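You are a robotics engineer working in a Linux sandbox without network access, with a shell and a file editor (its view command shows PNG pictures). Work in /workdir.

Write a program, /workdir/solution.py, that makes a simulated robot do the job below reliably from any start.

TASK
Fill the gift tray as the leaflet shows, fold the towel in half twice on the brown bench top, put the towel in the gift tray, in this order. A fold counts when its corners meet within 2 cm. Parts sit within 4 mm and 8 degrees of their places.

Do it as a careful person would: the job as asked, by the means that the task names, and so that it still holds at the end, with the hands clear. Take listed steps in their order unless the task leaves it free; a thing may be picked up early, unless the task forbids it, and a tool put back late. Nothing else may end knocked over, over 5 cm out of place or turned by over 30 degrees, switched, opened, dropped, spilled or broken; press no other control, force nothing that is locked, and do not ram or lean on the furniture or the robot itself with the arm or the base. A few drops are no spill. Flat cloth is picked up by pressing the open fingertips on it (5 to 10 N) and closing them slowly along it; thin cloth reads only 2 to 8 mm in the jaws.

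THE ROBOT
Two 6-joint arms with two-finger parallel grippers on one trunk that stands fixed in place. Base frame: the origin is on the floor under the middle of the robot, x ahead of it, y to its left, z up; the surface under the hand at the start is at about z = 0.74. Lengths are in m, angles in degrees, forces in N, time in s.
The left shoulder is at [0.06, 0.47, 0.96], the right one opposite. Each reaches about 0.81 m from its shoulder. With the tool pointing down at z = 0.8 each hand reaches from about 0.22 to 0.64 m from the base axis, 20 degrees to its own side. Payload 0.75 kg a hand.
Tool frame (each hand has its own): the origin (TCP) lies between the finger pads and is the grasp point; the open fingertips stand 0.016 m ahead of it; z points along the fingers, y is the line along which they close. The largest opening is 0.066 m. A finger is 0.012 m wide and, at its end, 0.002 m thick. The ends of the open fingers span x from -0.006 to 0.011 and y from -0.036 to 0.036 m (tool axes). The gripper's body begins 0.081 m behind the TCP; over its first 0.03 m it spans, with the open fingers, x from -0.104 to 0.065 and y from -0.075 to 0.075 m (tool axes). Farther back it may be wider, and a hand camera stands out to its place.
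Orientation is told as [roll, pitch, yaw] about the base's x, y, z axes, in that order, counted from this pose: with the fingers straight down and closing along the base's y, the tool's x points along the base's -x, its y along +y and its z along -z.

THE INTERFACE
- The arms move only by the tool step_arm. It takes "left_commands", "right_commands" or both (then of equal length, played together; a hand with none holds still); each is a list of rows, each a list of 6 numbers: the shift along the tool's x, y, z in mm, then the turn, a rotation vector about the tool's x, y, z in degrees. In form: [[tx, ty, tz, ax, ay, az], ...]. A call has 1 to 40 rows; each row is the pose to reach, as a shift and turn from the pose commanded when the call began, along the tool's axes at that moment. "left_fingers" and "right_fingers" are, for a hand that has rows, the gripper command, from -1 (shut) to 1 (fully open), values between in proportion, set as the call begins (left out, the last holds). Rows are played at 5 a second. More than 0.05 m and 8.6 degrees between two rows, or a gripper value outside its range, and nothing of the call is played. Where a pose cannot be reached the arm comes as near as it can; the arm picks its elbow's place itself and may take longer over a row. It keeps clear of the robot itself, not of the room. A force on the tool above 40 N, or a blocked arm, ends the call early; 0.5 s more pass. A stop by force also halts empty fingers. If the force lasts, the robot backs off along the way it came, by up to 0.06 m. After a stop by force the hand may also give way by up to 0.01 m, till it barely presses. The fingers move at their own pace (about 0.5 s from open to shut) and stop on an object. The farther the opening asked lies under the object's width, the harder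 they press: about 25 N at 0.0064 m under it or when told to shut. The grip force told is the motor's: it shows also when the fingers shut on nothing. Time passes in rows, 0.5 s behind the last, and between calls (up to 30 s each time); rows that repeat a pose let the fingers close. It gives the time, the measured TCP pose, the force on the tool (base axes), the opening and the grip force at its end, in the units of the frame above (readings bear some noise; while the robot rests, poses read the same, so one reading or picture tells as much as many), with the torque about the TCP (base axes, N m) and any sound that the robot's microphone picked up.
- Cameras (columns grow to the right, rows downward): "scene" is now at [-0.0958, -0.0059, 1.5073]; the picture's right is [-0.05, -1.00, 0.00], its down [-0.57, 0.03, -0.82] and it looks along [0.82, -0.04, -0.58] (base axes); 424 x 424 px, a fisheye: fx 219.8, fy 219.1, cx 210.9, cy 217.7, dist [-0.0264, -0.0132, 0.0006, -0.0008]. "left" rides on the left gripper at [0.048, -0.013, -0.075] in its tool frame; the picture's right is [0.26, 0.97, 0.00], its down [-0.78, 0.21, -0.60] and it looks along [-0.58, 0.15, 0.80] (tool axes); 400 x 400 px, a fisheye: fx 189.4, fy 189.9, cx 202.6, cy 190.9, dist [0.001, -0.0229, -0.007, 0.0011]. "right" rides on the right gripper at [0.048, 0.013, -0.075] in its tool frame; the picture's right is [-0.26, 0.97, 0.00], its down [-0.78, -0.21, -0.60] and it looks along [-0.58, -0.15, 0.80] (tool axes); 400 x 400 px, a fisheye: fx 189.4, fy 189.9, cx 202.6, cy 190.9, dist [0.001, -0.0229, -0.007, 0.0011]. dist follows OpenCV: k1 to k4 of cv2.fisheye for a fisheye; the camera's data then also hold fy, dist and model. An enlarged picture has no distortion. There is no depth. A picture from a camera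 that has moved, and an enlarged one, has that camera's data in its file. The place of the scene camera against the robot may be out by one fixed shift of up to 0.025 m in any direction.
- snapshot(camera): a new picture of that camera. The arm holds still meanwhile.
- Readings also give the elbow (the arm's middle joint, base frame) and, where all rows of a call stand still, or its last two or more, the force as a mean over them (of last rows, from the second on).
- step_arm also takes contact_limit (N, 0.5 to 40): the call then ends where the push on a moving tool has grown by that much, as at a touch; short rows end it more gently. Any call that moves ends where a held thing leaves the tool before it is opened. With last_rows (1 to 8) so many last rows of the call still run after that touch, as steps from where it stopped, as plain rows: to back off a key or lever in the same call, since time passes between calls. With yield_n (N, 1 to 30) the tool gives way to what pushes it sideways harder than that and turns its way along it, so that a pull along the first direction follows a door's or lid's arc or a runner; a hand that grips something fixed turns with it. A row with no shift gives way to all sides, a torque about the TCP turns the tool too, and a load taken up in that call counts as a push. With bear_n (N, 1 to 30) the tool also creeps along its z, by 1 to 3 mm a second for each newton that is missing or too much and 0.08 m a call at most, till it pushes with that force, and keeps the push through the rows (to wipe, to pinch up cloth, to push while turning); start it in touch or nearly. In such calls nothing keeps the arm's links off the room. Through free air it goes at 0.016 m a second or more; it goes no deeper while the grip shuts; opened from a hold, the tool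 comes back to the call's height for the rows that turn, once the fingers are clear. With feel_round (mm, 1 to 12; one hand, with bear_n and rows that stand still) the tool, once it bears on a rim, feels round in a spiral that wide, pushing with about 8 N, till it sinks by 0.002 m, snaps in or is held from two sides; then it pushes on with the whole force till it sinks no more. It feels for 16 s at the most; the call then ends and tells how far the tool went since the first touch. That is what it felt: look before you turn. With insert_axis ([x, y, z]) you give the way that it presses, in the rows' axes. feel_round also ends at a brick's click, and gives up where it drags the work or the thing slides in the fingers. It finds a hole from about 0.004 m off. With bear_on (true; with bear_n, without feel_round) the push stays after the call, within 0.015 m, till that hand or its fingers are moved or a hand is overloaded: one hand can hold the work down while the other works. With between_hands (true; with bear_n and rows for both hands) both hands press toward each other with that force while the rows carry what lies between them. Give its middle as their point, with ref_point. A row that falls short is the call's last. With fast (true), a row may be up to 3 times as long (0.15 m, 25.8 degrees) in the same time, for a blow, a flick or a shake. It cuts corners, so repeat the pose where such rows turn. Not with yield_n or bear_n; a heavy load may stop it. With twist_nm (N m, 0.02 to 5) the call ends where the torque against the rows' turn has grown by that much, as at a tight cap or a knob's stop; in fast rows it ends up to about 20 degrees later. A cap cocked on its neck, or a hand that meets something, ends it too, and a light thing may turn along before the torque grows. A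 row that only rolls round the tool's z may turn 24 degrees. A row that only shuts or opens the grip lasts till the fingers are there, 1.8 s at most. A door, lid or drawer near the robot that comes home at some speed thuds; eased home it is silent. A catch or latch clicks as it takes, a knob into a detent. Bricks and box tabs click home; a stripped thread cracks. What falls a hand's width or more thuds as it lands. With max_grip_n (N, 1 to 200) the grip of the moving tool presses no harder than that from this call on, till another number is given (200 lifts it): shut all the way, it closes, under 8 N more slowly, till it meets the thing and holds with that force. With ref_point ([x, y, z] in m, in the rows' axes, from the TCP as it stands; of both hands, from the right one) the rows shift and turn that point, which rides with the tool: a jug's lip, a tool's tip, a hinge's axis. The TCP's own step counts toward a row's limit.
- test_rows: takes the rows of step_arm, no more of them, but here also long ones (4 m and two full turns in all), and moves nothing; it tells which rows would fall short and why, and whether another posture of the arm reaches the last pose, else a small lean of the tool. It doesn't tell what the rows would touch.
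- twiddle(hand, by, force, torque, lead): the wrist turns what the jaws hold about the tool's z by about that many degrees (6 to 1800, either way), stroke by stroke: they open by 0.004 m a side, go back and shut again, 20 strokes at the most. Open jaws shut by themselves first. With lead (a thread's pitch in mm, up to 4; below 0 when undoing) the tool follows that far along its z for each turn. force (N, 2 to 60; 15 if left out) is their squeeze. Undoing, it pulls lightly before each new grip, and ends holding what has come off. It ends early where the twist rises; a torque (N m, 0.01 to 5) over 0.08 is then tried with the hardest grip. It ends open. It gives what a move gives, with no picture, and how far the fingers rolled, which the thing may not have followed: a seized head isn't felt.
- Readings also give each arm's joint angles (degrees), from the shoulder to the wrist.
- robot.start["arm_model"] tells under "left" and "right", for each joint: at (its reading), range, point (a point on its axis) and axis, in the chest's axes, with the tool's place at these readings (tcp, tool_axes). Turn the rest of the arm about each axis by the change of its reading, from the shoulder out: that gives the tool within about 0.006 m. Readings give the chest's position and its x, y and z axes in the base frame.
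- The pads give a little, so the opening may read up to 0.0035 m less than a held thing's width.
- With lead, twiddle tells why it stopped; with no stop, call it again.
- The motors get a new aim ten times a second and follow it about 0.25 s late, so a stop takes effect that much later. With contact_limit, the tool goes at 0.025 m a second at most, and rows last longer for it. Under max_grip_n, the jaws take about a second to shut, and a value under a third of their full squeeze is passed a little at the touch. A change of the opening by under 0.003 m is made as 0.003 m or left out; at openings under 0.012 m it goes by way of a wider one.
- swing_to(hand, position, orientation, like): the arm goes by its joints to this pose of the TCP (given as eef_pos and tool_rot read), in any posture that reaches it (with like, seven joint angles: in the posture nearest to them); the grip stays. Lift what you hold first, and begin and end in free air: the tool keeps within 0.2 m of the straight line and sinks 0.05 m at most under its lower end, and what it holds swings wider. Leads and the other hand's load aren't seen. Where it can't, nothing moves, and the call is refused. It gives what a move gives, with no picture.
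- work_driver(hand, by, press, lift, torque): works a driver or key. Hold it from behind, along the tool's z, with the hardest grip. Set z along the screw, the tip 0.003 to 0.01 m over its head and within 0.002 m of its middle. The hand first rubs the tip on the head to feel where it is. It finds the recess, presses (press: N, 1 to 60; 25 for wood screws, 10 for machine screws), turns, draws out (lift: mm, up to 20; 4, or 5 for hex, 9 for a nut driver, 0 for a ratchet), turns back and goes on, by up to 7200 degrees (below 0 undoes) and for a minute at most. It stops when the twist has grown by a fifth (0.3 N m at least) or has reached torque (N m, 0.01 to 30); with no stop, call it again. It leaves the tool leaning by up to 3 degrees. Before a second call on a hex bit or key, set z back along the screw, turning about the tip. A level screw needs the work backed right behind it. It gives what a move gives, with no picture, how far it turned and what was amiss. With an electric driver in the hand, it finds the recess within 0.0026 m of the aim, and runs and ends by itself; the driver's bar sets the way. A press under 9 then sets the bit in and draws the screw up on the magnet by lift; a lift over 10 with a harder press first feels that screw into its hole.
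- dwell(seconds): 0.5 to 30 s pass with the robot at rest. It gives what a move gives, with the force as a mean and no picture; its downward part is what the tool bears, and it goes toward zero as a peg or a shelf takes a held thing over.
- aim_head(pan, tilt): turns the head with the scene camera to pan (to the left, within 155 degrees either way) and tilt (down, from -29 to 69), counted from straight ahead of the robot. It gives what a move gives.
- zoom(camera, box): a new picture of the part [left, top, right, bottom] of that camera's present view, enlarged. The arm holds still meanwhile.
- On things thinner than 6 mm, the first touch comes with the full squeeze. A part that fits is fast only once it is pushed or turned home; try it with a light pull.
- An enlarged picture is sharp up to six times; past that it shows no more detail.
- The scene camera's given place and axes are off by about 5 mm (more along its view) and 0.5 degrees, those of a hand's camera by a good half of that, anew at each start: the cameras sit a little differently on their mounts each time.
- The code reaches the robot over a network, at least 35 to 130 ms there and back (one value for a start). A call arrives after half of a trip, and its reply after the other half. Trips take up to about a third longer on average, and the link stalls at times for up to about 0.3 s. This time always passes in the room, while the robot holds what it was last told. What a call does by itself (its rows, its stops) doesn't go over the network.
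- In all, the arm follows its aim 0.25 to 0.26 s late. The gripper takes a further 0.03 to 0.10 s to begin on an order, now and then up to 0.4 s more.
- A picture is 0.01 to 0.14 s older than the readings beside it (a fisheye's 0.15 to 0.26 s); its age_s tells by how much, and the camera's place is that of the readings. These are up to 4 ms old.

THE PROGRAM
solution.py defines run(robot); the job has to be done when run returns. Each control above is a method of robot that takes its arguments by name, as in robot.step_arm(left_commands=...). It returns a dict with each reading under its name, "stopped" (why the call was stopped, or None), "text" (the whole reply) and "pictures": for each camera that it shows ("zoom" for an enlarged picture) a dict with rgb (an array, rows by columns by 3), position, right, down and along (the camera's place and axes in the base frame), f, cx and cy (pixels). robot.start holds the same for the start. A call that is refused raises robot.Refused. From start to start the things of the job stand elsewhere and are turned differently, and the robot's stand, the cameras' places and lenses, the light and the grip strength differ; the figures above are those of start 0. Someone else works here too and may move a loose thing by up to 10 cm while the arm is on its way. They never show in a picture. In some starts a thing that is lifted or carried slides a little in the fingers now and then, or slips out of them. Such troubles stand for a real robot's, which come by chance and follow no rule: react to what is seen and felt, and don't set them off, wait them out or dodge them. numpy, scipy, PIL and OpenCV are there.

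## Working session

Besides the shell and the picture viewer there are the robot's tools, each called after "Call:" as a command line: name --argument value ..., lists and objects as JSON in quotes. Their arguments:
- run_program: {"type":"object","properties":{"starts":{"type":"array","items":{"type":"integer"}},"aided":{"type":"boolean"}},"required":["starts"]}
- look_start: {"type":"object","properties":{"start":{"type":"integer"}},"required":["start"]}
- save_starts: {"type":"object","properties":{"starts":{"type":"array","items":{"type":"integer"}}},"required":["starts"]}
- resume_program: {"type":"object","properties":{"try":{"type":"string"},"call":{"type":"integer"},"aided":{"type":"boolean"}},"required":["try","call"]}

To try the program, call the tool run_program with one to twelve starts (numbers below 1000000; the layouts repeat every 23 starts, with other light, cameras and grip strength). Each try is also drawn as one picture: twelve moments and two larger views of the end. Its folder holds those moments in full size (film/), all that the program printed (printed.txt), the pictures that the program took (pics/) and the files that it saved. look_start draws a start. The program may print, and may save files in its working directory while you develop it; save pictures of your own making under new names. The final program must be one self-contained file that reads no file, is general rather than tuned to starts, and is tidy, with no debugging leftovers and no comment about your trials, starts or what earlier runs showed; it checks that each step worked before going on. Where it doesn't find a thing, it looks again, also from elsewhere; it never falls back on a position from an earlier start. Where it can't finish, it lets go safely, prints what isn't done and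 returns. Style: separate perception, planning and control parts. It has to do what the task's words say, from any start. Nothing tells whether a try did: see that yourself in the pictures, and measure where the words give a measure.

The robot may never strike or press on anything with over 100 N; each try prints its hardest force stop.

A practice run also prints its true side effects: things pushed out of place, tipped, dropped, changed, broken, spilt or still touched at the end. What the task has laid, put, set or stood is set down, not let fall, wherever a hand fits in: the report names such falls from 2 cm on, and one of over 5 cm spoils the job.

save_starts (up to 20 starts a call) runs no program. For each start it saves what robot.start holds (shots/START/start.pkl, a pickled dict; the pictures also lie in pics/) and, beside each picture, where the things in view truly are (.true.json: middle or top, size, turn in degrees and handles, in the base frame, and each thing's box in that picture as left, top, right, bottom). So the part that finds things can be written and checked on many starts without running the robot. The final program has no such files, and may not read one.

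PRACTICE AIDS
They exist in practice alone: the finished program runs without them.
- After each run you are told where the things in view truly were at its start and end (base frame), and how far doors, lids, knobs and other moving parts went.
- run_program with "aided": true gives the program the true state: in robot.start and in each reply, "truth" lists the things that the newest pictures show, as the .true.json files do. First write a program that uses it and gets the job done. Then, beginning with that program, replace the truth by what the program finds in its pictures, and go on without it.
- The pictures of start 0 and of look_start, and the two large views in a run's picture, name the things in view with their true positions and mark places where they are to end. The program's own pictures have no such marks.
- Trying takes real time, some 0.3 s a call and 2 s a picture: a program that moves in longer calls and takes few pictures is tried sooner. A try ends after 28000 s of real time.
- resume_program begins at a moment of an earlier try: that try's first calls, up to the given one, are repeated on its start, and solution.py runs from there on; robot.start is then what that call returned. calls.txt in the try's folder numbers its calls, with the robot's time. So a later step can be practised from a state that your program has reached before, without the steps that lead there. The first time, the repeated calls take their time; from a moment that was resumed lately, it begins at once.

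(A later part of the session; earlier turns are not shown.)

```bash
cd /workdir && wc -l src/*.py && cat src/55_cloth_plans.py
```

```text
    15 src/00_head.py
   127 src/10_geometry.py
   401 src/20_models.py
   364 src/30_perception.py
    72 src/35_calibration.py
   210 src/37_cloth.py
   319 src/50_planning.py
   401 src/55_cloth_plans.py
   191 src/60_control.py
   143 src/62_cloth_hands.py
   182 src/65_looking.py
   297 src/70_filling.py
   303 src/75_folding.py
    17 src/90_run.py
     4 src/98_resume.py
   150 src/99_dev.py
  3196 total


# ======================================================================================
# Planning: holding and carrying cloth
# ======================================================================================

FINGERTIPS = np.array([[0.010, 0.0, 0.016], [-0.004, 0.0, 0.018]])


@dataclass
class Hold:
    """Where the fingertips are, and the bearing of the ridge of cloth between them.

    The inner finger is on the ridge's left, and is the higher one if the fingers `slant`.
    To get within reach the tool may lean on top of that; if `strict`, only along the ridge.
    With `flip` the hand is turned half round.
    """
    point: np.ndarray
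    ridge: float
    slant: float = 0.0
    strict: bool = False
    flip: bool = False

    @property
    def inward(self):
        return heading(self.ridge + np.pi / 2)

    def moved(self, shift):
        return dataclasses.replace(self, point=self.point + shift)

    def opened(self, width):
        """The hold once the jaws have opened by `width` while the inner finger stayed put."""
        return self.moved(-width / 2 * self.inward)


@dataclass
class Pinch:
    """A way to take a corner with one finger inside it and one outside.

    Each stage gives how far inside the corner the outer finger is, the opening, and how much
    higher the inner finger stands. The hand comes down at the first stage, after a `run_up` under
    layers that overhang. In the others the outer finger rolls a stack up against the inner one,
    which pins it with `force`. Jaws that shut to less than `least` do not have all the layers.
    """
    stages: tuple
    thickness: float = 0.0
    least: float = 0.0012
    run_up: float = 0.0
    flip: bool = False
    force: float = 4.5

    @property
    def opening(self):
        return self.stages[0][1]

    def hold(self, corner, inward, stage=0):
        depth, opening, rise = self.stages[stage]
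        slant = np.arcsin(rise / opening)
        return Hold(corner + (depth + opening / 2 * np.cos(slant)) * heading(inward) + rise / 2 * UP,
                    inward - np.pi / 2, slant, True, self.flip)

    def cost(self, room, hand, corner, inward):
        """The mean cost of the first and the last stage."""
        return holds_cost(room, *({hand: self.hold(corner, inward, stage)} for stage in (0, -1))) / 2


ONE_LAYER = Pinch(((-0.012, 0.046, 0.0032),))
CREASE = Pinch(((-0.014, 0.054, 0.0038),), thickness=0.006, flip=True)
TWO_LAYERS = Pinch(((-0.016, 0.062, 0.007), (0.003, 0.043, 0.005), (0.018, 0.028, 0.005),
                    (0.030, 0.016, 0.005)), thickness=0.006, least=0.0037, flip=True, force=5.5)
FOUR_LAYERS = Pinch(((0.0, 0.066, 0.027), (0.0, 0.066, 0.0135), (0.016, 0.050, 0.0105),
                     (0.030, 0.036, 0.0105), (0.045, 0.022, 0.0105)), least=0.0072, run_up=0.018)
RELEASE_OPENINGS = (0.018, 0.033)


def tips_of(tool):
    """The point under the middle of the fingertips, level with their lowest end."""
    tips = apply(tool, FINGERTIPS)
    return np.r_[tips[:, :2].mean(0), tips[:, 2].min()]


def on_tips(point, axes):
    return frame(point - tips_of(frame(axes=axes)), axes)


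def body_gap(room, hand, joints):
    """The gap of an arm that holds cloth; the robot wants extra room over its own stand."""
    tool = room.calibration.tool(hand, joints)
    x, _, z = apply(tool, HAND_BODY).T
    return min(room.arm_gap(hand, joints, HAND_BODY), np.maximum(x - 0.185, z - 0.83).min(),
               room.thing_gap(apply(tool, FINGER_ENDS), [TRAY]))


def plan_hold(room, hand, hold):
    """The least strained tool pose for a hold, and its cost, which is inf if there is none."""
    radial = bearing(hold.point - CHAINS[hand].shoulder)
    height = hold.point[2] - BENCH_Z
    ridge = hold.ridge + np.pi * hold.flip - radial
    slanting = rotation(hold.slant * heading(hold.ridge))
    best = None, np.inf
    for swerve in [ridge] if hold.strict else np.radians([0, 30, -30, 60, -60, 90]):
        extra = 0.0 if hold.strict else 0.05 * swerve ** 2
        if best[1] < extra + 0.25:
            break
        options = []
        for lean in np.radians(np.arange(-45, 47 + 35 * ramp(height, 0.04, 0.11), 3.0)):
            pose = on_tips(hold.point, slanting @ tool_axes(radial + swerve, lean, ridge - swerve))
            joints = room.calibration.joints(hand, pose)
            reach = CHAINS[hand].margin(joints)
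            if reach > 0.03:
                options.append((extra + 0.2 * lean ** 2 + 4 * max(0.0, 0.35 - reach) ** 2
                                + 30 * max(0.0, 0.1 - reach), pose, joints))
        for cost, pose, joints in sorted(options, key=lambda option: option[0]):
            if cost < best[1]:
                gap = body_gap(room, hand, joints)
                cost += 60 * max(0.0, 0.022 - gap) if gap > 0.005 else np.inf
                best = min(best, (pose, cost), key=lambda option: option[1])
    return best


def released(key):
    return {hand: hold.opened(RELEASE_OPENINGS[-1]) for hand, hold in key.items()}


def holds_cost(room, *keys):
    """The summed cost of keys, each with a hold for one hand or both; inf if a wrist must unwind."""
    total, rolls = 0.0, {}
    for hand, hold in itertools.chain(*(key.items() for key in keys)):
        pose, cost = plan_hold(room, hand, hold)
        if pose is None:
            return np.inf
        roll = room.calibration.joints(hand, pose)[5]
        if abs(roll - rolls.get(hand, roll)) > np.pi:
            return np.inf
        total, rolls[hand] = total + cost, roll
    return total


def plan_sweep(room, tools, keys, step):
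    """For each hand, rows of joint angles from its tool pose through its holds, or None.

    The hands pass their holds at the same moments. Between two holds a tool goes straight,
    unless that is out of reach; then the arm goes by its joints.
    """
    ways = {hand: [tools[hand], *(plan_hold(room, hand, key[hand])[0] for key in keys)]
            for hand in keys[0]}
    if any(pose is None for way in ways.values() for pose in way):
        return None
    moves = np.array([[difference(b, a) for a, b in itertools.pairwise(way)] for way in ways.values()])
    marks = np.r_[0.0, np.cumsum((np.linalg.norm(moves[..., :3], axis=2) + 1e-6
                                  + 0.15 * np.linalg.norm(moves[..., 3:], axis=2)).max(0))]
    stations = np.interp(eased(int(marks[-1] / step) + 2) * marks[-1], marks, np.arange(len(marks)))
    paths = {hand: [] for hand in ways}
    for (hand, way), index in itertools.product(ways.items(), range(len(keys))):
        shares = stations[(stations > index) & (stations <= index + 1)] - index
        change = difference(way[index + 1], way[index])
        start, end = (room.calibration.joints(hand, pose) for pose in way[index:index + 2])
        rows = [room.calibration.joints(hand, nudged(way[index], share * change)) for share in shares]
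        if (min(map(CHAINS[hand].margin, [end, *rows])) < 0.02
                or np.abs(np.diff([start, *rows, end], axis=0)).max() > 0.5):
            rows = [start + share * (end - start) for share in shares]
        paths[hand] += rows
    return paths


# ======================================================================================
# Planning: the two folds and the way into the tray
# ======================================================================================

HEM_SPREAD = 0.110

# The first fold, as (ahead, height) of the hands from where the lower short edge is laid:
# the towel hangs, that edge is dragged till it trails, half of the towel is laid down, and
# the other half is brought back over it.
HANGING = (-0.09, 0.505)
LAYING = ((-0.07, 0.465), (0.0, 0.458), (0.07, 0.45), (0.16, 0.345), (0.26, 0.229))
LIFTING = ((0.16, 0.345), (0.06, 0.46))
LAYING_LEAD = frame([-0.005, -0.028, 0.0], about_z(0.07))
RETURNING = ((0.17, 0.195), (0.10, 0.12), (0.05, 0.06), (0.025, 0.02))

# Each hand lands this far ahead and to the left of that. The second fold pushes the inner
# layer out at both its ends alike if the first lays that layer a little to the right.
LANDING = {"left": (0.008, -0.022), "right": (-0.003, 0.002)}

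# The second fold, as (aside, height, turn, slant) from the square's right side.
RAISING = ((0.185, 0.05, -35, 0), (0.16, 0.08, -18, 10), (0.125, 0.095, 0, 25))
LOWERING = ((0.087, 0.082, 15, 35), (0.056, 0.055, 30, 35), (0.035, 0.026, 40, 30))
SIDE_INSET, SIDE_SPAN = 0.021, 0.2

# How the square's near right corner gives way, at the most, as the second fold is made.
CREEP = frame([0.0, -0.025, 0.0], about_z(np.radians(8)))

# For each hand, the square's corners that it takes and lands on, and the bearings into them.
TAKEN = {"right": (0, -np.pi / 4), "left": (3, -3 * np.pi / 4)}
MET = {"right": (1, np.pi / 4), "left": (2, 3 * np.pi / 4)}
SIDE_PINCHES = {"right": TWO_LAYERS, "left": CREASE}

# The packet is scooped up across its loose corners and trails from there, askew of its long
# sides. It is pulled in over the tray's end wall, as (short of the goal, height, slant).
LOWEST_CORNER, GRIP_INSET = np.array([[0.002, 0.008, 0.0], [0.052, 0.049, 0.0]])
SCOOPING, TRAILING = np.radians([39.0, 14.0])
CARRYING_HEIGHT = 0.39
LEAVING = ((0.005, 0.05, 25), (0.03, 0.14, 25), (0.05, 0.28, 15), (0.03, CARRYING_HEIGHT, 0))
BAY_HALF = np.array([0.088, 0.156])
ENTERING = ((0.30, CARRYING_HEIGHT, -20), (0.30, 0.26, -35), (0.29, 0.225, -35), (0.25, 0.21, -35),
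            (0.19, 0.185, -30), (0.12, 0.135, -20), (0.06, 0.085, -10), (-0.005, 0.05, 0),
            (0.0, 0.015, 5))


def hem_holds(site, ahead, height):
    """Both hands at the corners of a short edge, `ahead` of a site along its x."""
    return {hand: Hold(apply(site, [ahead, SIDE[hand] * HEM_SPREAD, height]),
                       yaw_of(site) - np.pi / 2 - SIDE[hand] * np.pi / 4) for hand in HANDS}


def landing_holds(hem, ahead, height):
    """Each hand `ahead` of its corner of a short edge that lies on the bench."""
    return {hand: dataclasses.replace(hold, point=corner + about_z(hem.facing) @ [
        ahead + LANDING[hand][0], LANDING[hand][1], height])
            for (hand, hold), corner in zip(hem_holds(hem.site, ahead, height).items(), (hem.start, hem.end))}


def side_holds(square, span, aside, height, turn, slant):
    """Both hands, `span` apart, on the square's left side, which is `aside` of its right side."""
    side = square.right_side
    yaw, turn = yaw_of(side), np.radians(turn)
    return {"right": Hold(apply(side, [SIDE_INSET, aside - 0.004, height]), yaw - turn, np.radians(slant)),
            "left": Hold(apply(side, [SIDE_INSET + span, aside, height]), yaw + turn)}


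def stroke_holds(origin, start, end, turn):
    """The holds that draw the right hand's fingertips between two points, given in a frame."""
    start, end = apply(origin, start), apply(origin, end)
    slope = 0.007 * unit(end - start)
    return [{"right": Hold(point, yaw_of(origin) + np.radians(turn))}
            for point in (start - slope + 0.052 * UP, start - slope + 0.022 * UP, start,
                          end, end + slope + 0.022 * UP, end + slope + 0.072 * UP)]


def smoothing_holds(square):
    """The stroke that smooths the top layer toward its corner after the second fold."""
    return stroke_holds(square.right_side, [0.057, 0.028, 0.015], [0.035, 0.026, 0.015], -65)


def clearing_holds(packet):
    """The stroke that slides the packet's near end away from what stands on its right."""
    return stroke_holds(packet.right_side, [0.07, 0.065, 0.011], [0.07, 0.11, 0.011], -65)


def turning_holds(start, goal, share):
    """Both hands on the square's diagonal, when it has gone a share of the way between two poses."""
    change = difference(goal, start)
    pose = nudged(start, share * change)
    reach = 0.075 + 0.002 * share
    return {hand: Hold(apply(pose, [SIDE[hand] * reach, SIDE[hand] * reach, 0.0]),
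                       bearing(start[:3, 3] - CHAINS[hand].shoulder) + (share - 0.5) * change[5])
            for hand in HANDS}


def trailing_hold(point, tail, short, height, slant):
    """The hold on a packet that trails toward the bearing `tail`, `short` of a point."""
    return {"right": Hold(point + short * heading(tail) + height * UP,
                          tail - TRAILING + SCOOPING - np.pi / 2, np.radians(slant))}


def scoop_line(corner, yaw):
    """Where and toward which bearing the fingers take a packet's near right corner."""
    return corner + about_z(yaw) @ LOWEST_CORNER, yaw + SCOOPING


def scoop_cost(room, corner, yaw):
    return FOUR_LAYERS.cost(room, "right", *scoop_line(corner, yaw))


def square_at(pose):
    return Sheet(apply(pose, np.array([[-1, 1, 0], [-1, -1, 0], [1, -1, 0], [1, 1, 0]]) * [*SQUARE, 0] / 2))


def crowding(room, square):
    """The cost of a square's nearness to the things on the bench and to its edge."""
    rim = np.vstack([between(a, b, 9) for a, b in zip(square.corners, np.roll(square.corners, 1, axis=0))])
    return 60 * (max(0.0, 0.03 - room.thing_gap(rim + 0.01 * UP))
                 + max(0.0, room.bench_edge + 0.022 - rim[:, 0].min()))


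def site_cost(room, site):
    """The cost of finishing the first fold once the towel's lower edge lies at this site."""
    return (crowding(room, square_at(site @ frame([SQUARE[0] / 2, 0.0, 0.0])))
            + holds_cost(room, hem_holds(site, *RETURNING[0]), hem_holds(site, *RETURNING[-1]),
                         released(hem_holds(site, *RETURNING[-1]))))


def plan_site(room):
    """Where the towel's lower edge is best laid, given that it may land a little off."""
    def cost(site):
        return (holds_cost(room, hem_holds(site, LAYING[-1][0] - 0.03, LAYING[-1][1]))
                + sum(site_cost(room, shifted(site, [error, error, 0.0])) for error in (0.01, -0.01)) / 2)

    near = max(0.30, room.bench_edge + 0.035)
    return min((frame([near + np.sin(turn) * TOWEL_WIDTH / 2, y, BENCH_Z], about_z(turn))
                for turn in np.radians([20, 12]) for y in (0.06, 0.04, 0.08)), key=cost)


def square_cost(room, square, limit=np.inf):
    """The cost of folding a square where it lies and of taking the packet up; inf from `limit` on."""
    def parts():
        yield crowding(room, square)
        for hand, (index, inward) in TAKEN.items():
            yield 2 * SIDE_PINCHES[hand].cost(room, hand, square.corners[index], square.yaw + inward)
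        landing = side_holds(square, SIDE_SPAN, *LOWERING[-1])
        yield holds_cost(room, landing, released(landing)) / 2
        yield scoop_cost(room, square.corners[1], square.yaw) / 2
        crept = square.right_side @ CREEP
        yield min(scoop_cost(room, crept[:3, 3], yaw_of(crept)) / 2, 1.5)

    total = 0.0
    for part in parts():
        total += part
        if total >= limit:
            return np.inf
    return total


def plan_square(room):
    """The pose in which the square is best folded again, or None."""
    best, least = None, np.inf
    for yaw, y, x in itertools.product(np.radians([58, 50, 66, 42]), (0.04, 0.06, 0.02, 0.08, 0.1), (0.0, 0.02)):
        pose = (frame([x + max(0.275, room.bench_edge + 0.025), y, BENCH_Z], about_z(yaw))
                @ frame([SQUARE[0] / 2, -SQUARE[1] / 2, 0.0]))
        cost = square_cost(room, square_at(pose), least)
        if cost < least:
            best, least = pose, cost
    return best


def plan_drag(room, hem):
    """The hold to which the left hand drags a hem's start, and where its end will lie; or None.

    The flat end of the towel swings round, so that its long edge points away from the rest.
    """
    anchor, best, least = hem.start + 0.25 * heading(hem.facing), None, np.inf
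    for x, y, turn in itertools.product((0.235, 0.265, 0.295), np.arange(-0.08, 0.11, 0.03), (0.0, 0.5)):
        point = np.array([x, y, BENCH_Z])
        way = bearing(point - anchor) + np.pi / 2
        drag = Hold(point + 0.02 * UP, way - np.pi / 4 - turn)
        pose, cost = plan_hold(room, "left", drag)
        cost += 0.3 * np.linalg.norm(point - hem.start) + 0.1 * turn
        if cost < least:
            crowded = room.beside("left", room.calibration.joints("left", pose))
            cost += holds_cost(crowded, *({"right": ONE_LAYER.hold(
                point + 0.23 * heading(way + error) + height * UP, way + error + 0.75 * np.pi)}
                for error, height in ((-0.1, 0.0), (0.1, 0.0), (0.0, 0.1))))
        if cost < least:
            best, least = (drag, Hem(point, point + 0.23 * heading(way))), cost
    return best


@dataclass
class Entry:
    """A way into the tray. The packet's loose corners go to `corner`, a frame in a corner of the bay."""
    corner: np.ndarray

    @property
    def goal(self):
        return apply(self.corner, GRIP_INSET + [0.0, 0.01, 0.0])

    @property
    def tail(self):
        return yaw_of(self.corner) + TRAILING

    @property
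    def keys(self):
        return [trailing_hold(self.goal, self.tail, *key) for key in ENTERING]

    def squaring_holds(self, length):
        """The stroke that draws the top layer toward the bay's side, which stops the layers below."""
        return stroke_holds(self.corner, [0.045 + length / 4, 0.06 + length, 0.018], [0.045, 0.06, 0.018], -51)

    def lookouts(self):
        """Holds from which the right hand's camera may see the packet's fold."""
        return [{"right": Hold(apply(self.corner, [0.045, aside, 0.10]), yaw_of(self.corner) + np.radians(turn))}
                for aside, turn in ((0.06, 0), (0.05, -25), (0.03, -51))]


def bay_excess(room, points):
    """How far the farthest of the points lies outside the tray's empty bay."""
    return float((np.abs(apply(inverse(room.poses[TRAY]), points) - TRAY.BAY)[:, :2] - BAY_HALF).max())


def plan_entry(room):
    """The best way to take the packet into the tray, or None."""
    best, least = None, np.inf
    for end in (-1, 1):
        bay = levelled(room.poses[TRAY] @ frame(TRAY.BAY, about_z(end * np.pi / 2)))
        entry = Entry(bay @ frame([-0.122, -0.083, 0.0]))
        hanging = entry.goal + ENTERING[0][0] * heading(entry.tail) + np.vstack(
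            [0.05 * circle(8) + height * UP for height in (0.07, 0.15, 0.22)])
        cost = 100 * max(0.0, 0.02 - room.gap(hanging, [TRAY, *PARTS])) + holds_cost(room, *entry.keys)
        if cost < least:
            best, least = entry, cost
    return best
```

```bash
cd /workdir && cat src/75_folding.py src/90_run.py
```

```text
# ======================================================================================
# The job: folding the towel and laying it in the tray
# ======================================================================================

def found(corner):
    if corner is None:
        raise Setback("the towel's corner is not where it should be")
    return corner


class Folding:
    """Folds the towel in half twice and lays it in the tray."""

    def __init__(self, place):
        self.place, self.room, self.arms, self.eyes = place, place.room, place.arms, place.eyes
        self.hands = ClothHands(place)
        self.folds, self.turns, self.yaw, self.delivered = 0, 0, 0.0, False

    def outline(self, around=None, height=0.004):
        """The towel's outline in a close view of these points, or of wherever it is."""
        if around is None:
            around = Outline(self.eyes.glance("scene")).points
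        bounds = box_corners(np.min(around, axis=0) - [0.05, 0.05, 0.0],
                             np.max(around, axis=0) + [0.05, 0.05, 0.02])
        outline = Outline(self.eyes.close_up("scene", bounds), height)
        check_towel()
        return outline

    def hem_at(self, site):
        """The short edge that lies about at a site, or None."""
        around = apply(site, box_corners([-0.04, -0.17, 0.0], [0.15, 0.17, 0.0]))
        hems = [hem for hem in self.outline(around).hems()
                if np.linalg.norm(hem.middle - site[:3, 3]) < 0.12
                and abs(wrap(hem.facing - yaw_of(site))) < 0.6]
        note("hem", [(h.start[:2] * 1000, h.end[:2] * 1000, round(h.length, 3), round(np.degrees(h.facing))) for h in hems])
        return hems[0] if hems else None

    def outline_near(self, camera, point, height=0.004):
        view = (self.eyes.close_up(camera, point + 0.1 * circle(4)) if camera == "scene"
                else self.eyes.glance(camera))
        check_towel()
        return Outline(view, height, point)

    def corner_near(self, camera, point, inward, doubt):
        """The corner of one layer that a camera sees within `doubt` of a point, or None."""
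        corners = self.outline_near(camera, point).corners()
        note("corner", camera, point[:2] * 1000, round(np.degrees(inward)), [(c.point[:2] * 1000, round(np.degrees(c.inward)), round(np.degrees(c.skew))) for c in corners])
        return min((corner for corner in corners if np.linalg.norm(corner.point - point) < doubt
                    and abs(wrap(corner.inward - inward)) < 0.8),
                   key=lambda corner: np.linalg.norm(corner.point - point), default=None)

    def stack_near(self, camera, point, inward, height):
        """The place of a corner of several layers that a camera sees near a point, or None."""
        outline = self.outline_near(camera, point, height)
        corner = outline.stacked_corner(point, inward, 0.028)
        corner = outline.stacked_corner(point, inward, 0.045) if corner is None else corner
        note("corner stack", camera, point[:2] * 1000, corner if corner is None else corner[:2] * 1000)
        return corner

    def approach(self, hand, point, inward, height=0.07, doubt=0.03):
        """Brings a hand over the corner of one layer that lies about at a point. Returns that corner."""
        for shift in ([0.0, 0.0, 0.0], [-0.025, 0.025, 0.0], [-0.01, -0.03, 0.0], [0.03, 0.0, 0.0]):
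            hold = ONE_LAYER.hold(point + about_z(inward) @ shift, inward)
            if self.hands.reaches({hand: hold}):
                self.hands.hover(hand, hold, ONE_LAYER.opening, height)
                corner = self.corner_near(hand, point, inward, doubt)
                if corner is not None:
                    return corner
        raise Setback(f"the {hand} hand does not find the towel's corner")

    def nip(self, hand, point, inward):
        """Takes the corner of one layer that lies about at a point."""
        self.hands.take(hand, ONE_LAYER, self.approach(hand, point, inward).point, inward)

    def nip_square(self, hand, square):
        """Takes the hand's corner of the square's left side. Returns the hold on it."""
        pinch, (index, inward) = SIDE_PINCHES[hand], TAKEN[hand]
        point, inward = square.corners[index], square.yaw + inward
        self.hands.hover(hand, pinch.hold(point, inward), pinch.opening, 0.07)
        return self.hands.take(hand, pinch, found(self.stack_near(hand, point, inward, 0.008)), inward)

    def take_hem(self, outline):
        """Takes a short edge by both its corners."""
        hems = outline.hems(whole=False)
        note("hems", [(h.start[:2] * 1000, h.end[:2] * 1000, round(h.length, 3), round(np.degrees(h.facing))) for h in hems])
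        if not hems:
            raise Setback("no short edge of the towel lies open")
        plan = plan_drag(self.room, hems[0])
        if plan is None:
            raise Setback("the hands cannot take the towel's short edge between them")
        drag, dragged = plan
        self.nip("left", hems[0].start, hems[0].facing - np.pi / 4)
        self.hands.carry([{"left": drag}], 0.012)
        for attempt in itertools.count():
            try:
                corner = self.approach("right", dragged.end, dragged.facing + np.pi / 4, 0.13, 0.1)
                return self.nip("right", corner.point, corner.inward)
            except Setback:
                if attempt or self.hands.holds("right"):
                    raise
                self.place.back_off("right")

    def hang(self, site):
        """Lifts the towel by its short edge till it hangs free over the site."""
        start = levelled(Hem(*map(self.hands.tips, HANDS)).site)
        change = difference(site, start)
        keys = [hem_holds(nudged(start, share * change + [0, aside, 0, 0, 0, 0]), 0.0, height)
                for share, aside, height in ((0.0, 0.03, 0.12), (0.25, 0.05, 0.25), (0.6, 0.04, 0.38))]
        self.hands.carry([*keys, hem_holds(site, *HANGING)], 0.018)

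    def sight_hem(self, hem):
        """The short edge on the bench as the hands' cameras see it, or None if it is tucked under."""
        ends = {"left": hem.start, "right": hem.end}
        for hand, end in ends.items():
            corner = self.corner_near(hand, end, hem.facing - SIDE[hand] * np.pi / 4, 0.025)
            ends[hand] = end if corner is None else corner.point
        return Hem(*ends.values())

    def lay_half(self, site):
        """Lays the lower half of the towel on the bench. Returns its short edge."""
        aim = site @ LAYING_LEAD
        self.hang(aim)
        for attempt in range(3):
            self.hands.carry([hem_holds(aim, *key) for key in LAYING])
            landed = self.hem_at(site)
            cost = np.inf if landed is None else site_cost(self.room, landed.site)
            note("site", site[:2, 3] * 1000, np.degrees(yaw_of(site)), "cost", cost, site_cost(self.room, site))
            if cost < site_cost(self.room, site) + 1.5 * 2 ** attempt:
                return landed
            before = aim
            if landed is not None:
                aim = nudged(aim, 0.8 * difference(site, landed.site))
            self.hands.carry([*(hem_holds(before, *key) for key in LIFTING), hem_holds(aim, *HANGING)])
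        raise Setback("the towel's lower edge does not come to lie where it can be folded")

    def fold_once(self, outline):
        """Lays half of the towel down and brings the other short edge onto its short edge."""
        site = plan_site(self.room)
        self.take_hem(outline)
        hem = self.lay_half(site)
        self.hands.carry([landing_holds(hem, *key) for key in RETURNING[:2]])
        hem = self.sight_hem(hem)
        self.hands.carry([landing_holds(hem, *key) for key in RETURNING[2:]], 0.012)
        stat(self, "land1", hem.facing)
        self.hands.let_go(landing_holds(hem, *RETURNING[-1]))
        self.folds, self.yaw = 1, hem.facing

    def turn(self, square, goal):
        """Slides the square to a pose under the fingertips of both hands, pressing harder each time."""
        def holds(share, lift):
            return {hand: hold.moved((self.hands.level[hand] + lift) * UP) for hand, hold
                    in turning_holds(square.pose, goal, share).items()}

        height = max(0.0, 0.007 - 0.003 * self.turns)
        for hand, hold in holds(0.0, height).items():
            self.hands.hover(hand, hold, 0.012, 0.05)
            self.arms.sink(hand, self.hands.pose(hand, hold), (0.025, 0.01, 0.0))
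        self.hands.sweep([holds(share, height) for share in (0.25, 0.5, 0.75, 1.0)], 0.008)
        self.turns, self.yaw = self.turns + 1, yaw_of(goal)
        self.hands.sweep([holds(1.0, lift) for lift in (0.03, 0.07)], 0.012)

    def sight_side(self, square):
        """Moves the square's right corners to where the hands' cameras see them; tells if both do."""
        seen = {index: self.stack_near(hand, square.corners[index], square.yaw + inward, 0.007)
                for hand, (index, inward) in MET.items()}
        for index, point in seen.items():
            square.corners[index] = square.corners[index] if point is None else point
        return seen[1] is not None

    def fold_again(self, square):
        """Brings the square's left side over to its right side."""
        taken = {hand: self.nip_square(hand, square) for hand in ("right", "left")}
        stat(self, "nipped", square.yaw)
        span = np.linalg.norm(self.hands.tips("left") - self.hands.tips("right")) + 0.002
        square = square.moved_to(square.pose @ frame([-0.005, 0.012, 0.0]))
        self.hands.carry_stack(taken, [side_holds(square, span, *key) for key in RAISING], TWO_LAYERS)
        square = square.moved_to(square.pose @ frame([0.018, -0.008, 0.0]))
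        if not self.sight_side(square):
            square = square.moved_to(square.pose @ frame([0.0, -0.025, 0.0]))
            self.hands.carry([side_holds(square, span, *RAISING[-1])], 0.012)
            self.sight_side(square)
        stat(self, "raised", square.yaw)
        self.hands.carry([side_holds(square, span, *key) for key in LOWERING], 0.012)
        stat(self, "land2", square.yaw)
        landing = side_holds(square, span, *LOWERING[-1])
        self.hands.let_go({"right": landing["right"]})
        self.folds, self.yaw = 2, square.yaw
        stat(self, "free", square.yaw)
        with contextlib.suppress(Setback):
            self.hands.stroke(smoothing_holds(square))
        self.hands.let_go({"left": landing["left"]})

    def deliver(self, packet):
        """Takes the packet by its loose corners and pulls it into the tray over an end wall."""
        self.eyes.find_tray()
        entry = plan_entry(self.room)
        if entry is None:
            raise Setback("the right hand cannot take the towel into the tray")
        note("entry", entry.goal[:2] * 1000, np.degrees(entry.tail))
        corner = packet.corners[1]
        if scoop_cost(self.room, corner, packet.yaw) < np.inf:
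            self.hands.hover("right", FOUR_LAYERS.hold(*scoop_line(corner, packet.yaw)), FULL_OPENING, 0.08)
            corner = found(self.stack_near("right", corner, packet.yaw + np.pi / 4, 0.009))
        if scoop_cost(self.room, corner, packet.yaw) == np.inf:
            return self.hands.stroke(clearing_holds(packet))
        hold = self.hands.take("right", FOUR_LAYERS, *scoop_line(corner, packet.yaw))
        stat(self, "scooped", packet.yaw)
        leaving = [trailing_hold(np.r_[hold.point[:2], BENCH_Z], packet.yaw + TRAILING, *key) for key in LEAVING]
        self.hands.carry_stack({"right": hold}, leaving[:2], FOUR_LAYERS)
        stat(self, "lifted", packet.yaw)
        self.hands.carry(leaving[2:])
        self.arms.follow({"right": joint_line("right", self.arms.joints("right"), self.room.calibration.joints(
            "right", self.hands.pose("right", entry.keys[0]["right"])), 0.015)})
        self.hands.carry(entry.keys[1:2])
        stat(self, "carried", entry.tail - TRAILING)
        self.hands.carry(entry.keys[2:], 0.014)
        stat(self, "land3", entry.tail - TRAILING)
        self.hands.let_go(entry.keys[-1])
        self.yaw = yaw_of(entry.corner)
        stat(self, "in", self.yaw)
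        self.square_up(entry)

    def overhang(self, entry):
        """How far the packet's outer corners lie from the bay's side, on average, or None.

        The place of its fold tells that, as the corners themselves hide each other.
        """
        ends = apply(entry.corner, [[0.12, 0.14, 0.0], [0.0, 0.14, 0.0]])
        for key in filter(self.hands.reaches, entry.lookouts()):
            self.hands.hover("right", key["right"], 0.012, 0.0)
            view, before = self.eyes.glance("right"), self.room.poses[TRAY]
            check_towel()
            self.eyes.follow_tray(view)
            entry.corner = self.room.poses[TRAY] @ inverse(before) @ entry.corner
            fold = Outline(view, 0.011, ends.mean(0)).side(*ends, 0.04)
            note("  fold", fold and 1000 * apply(inverse(entry.corner), fold.point), fold and np.degrees(wrap(bearing(-fold.way) - self.yaw)), "true", (1000 * apply(inverse(entry.corner), np.array(DEV["truth"]["towel"]["own_corners"])[DEV.get("order", [0, 1, 2, 3])])).round().astype(int).tolist() if DEV["truth"].get("towel") else "")
            if fold is not None:
                crossing = fold.crossing(Line(entry.corner[:3, 3], heading(self.yaw + np.pi / 2)))
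                return apply(inverse(entry.corner), crossing)[1] - FOLD_WIDTH
        return None

    def square_up(self, entry):
        """Evens up the packet's loose corners against the side of the bay."""
        for _ in range(3):
            gap = self.overhang(entry)
            note("  overhang", gap)
            if gap is None or gap < 0.009:
                return
            keys = entry.squaring_holds(min(gap, 0.05) - 0.005)
            if self.hands.reaches(*keys):
                self.hands.stroke(keys)

    def run(self):
        persist(self.work, self.recover, 6)

    def work(self):
        """Looks at the towel and takes the step that its shape calls for, till it lies in the tray."""
        for _ in range(10):
            self.place.park(*HANDS)
            outline = self.outline(height=0.004 + 0.005 * self.folds)
            sheet = outline.sheet(self.yaw)
            note("SHAPE", self.folds, round(outline.area, 4), sheet and (sheet.corners[:, :2].ravel() * 1000, sheet.sides * 1000, round(np.degrees(sheet.yaw))))
            if self.folds == 2 and bay_excess(self.room, outline.points) < 0.03:
                stat(self, "end", self.yaw)
                note("bay", bay_excess(self.room, outline.points))
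                self.delivered = True
                return
            if self.folds == 2 and sheet and sheet.fits(PACKET):
                stat(self, "packet", sheet.yaw)
                self.deliver(sheet)
            elif self.folds and sheet and sheet.fits(SQUARE):
                stat(self, "square", sheet.yaw)
                self.folds, goal = 1, plan_square(self.room)
                if goal is None:
                    raise Defeat("the bench has no room for the second fold")
                note("cost", square_cost(self.room, sheet), square_cost(self.room, square_at(goal)), 1000 * difference(sheet.pose, goal))
                if square_cost(self.room, sheet) < square_cost(self.room, square_at(goal)) + 0.8:
                    self.fold_again(sheet)
                else:
                    self.turn(sheet, goal)
            elif self.folds:
                stat(self, "odd", self.yaw)
                raise Setback("the towel does not lie neatly folded")
            else:
                self.fold_once(outline)
        raise Defeat("the towel does not come to lie as it should")

    def recover(self):
        """Lowers what the hands hold to the bench and lets it go."""
        holding = [hand for hand in HANDS if self.hands.holds(hand)]
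        if holding:
            with contextlib.suppress(Setback):
                self.hands.put_down(holding)
        if self.hands.shut:
            self.arms.grip(dict.fromkeys(self.hands.shut, 0.04))
            self.hands.shut.clear()
        self.place.back_off(*HANDS)

    def undone(self):
        steps = ["fold the towel in half", "fold the towel in half again"][self.folds:]
        return steps if self.delivered else [*steps, "put the towel in the gift tray"]


def run(robot):
    place = Workplace(robot)
    filling, folding = Filling(place), Folding(place)
    try:
        persist(place.survey, lambda: place.back_off(*HANDS), 2)
        check_all(place)
        filling.run()
        folding.run()
    except Defeat as defeat:
        print(f"Giving up: {defeat}.")
        for step in (filling.put_down, folding.recover, lambda: place.park(*HANDS)):
            with contextlib.suppress(Setback):
                step()
    undone = filling.undone() + folding.undone()
    print(f"Not done: {'; '.join(undone)}." if undone else "The gift tray is filled, with the folded towel in it.")
```

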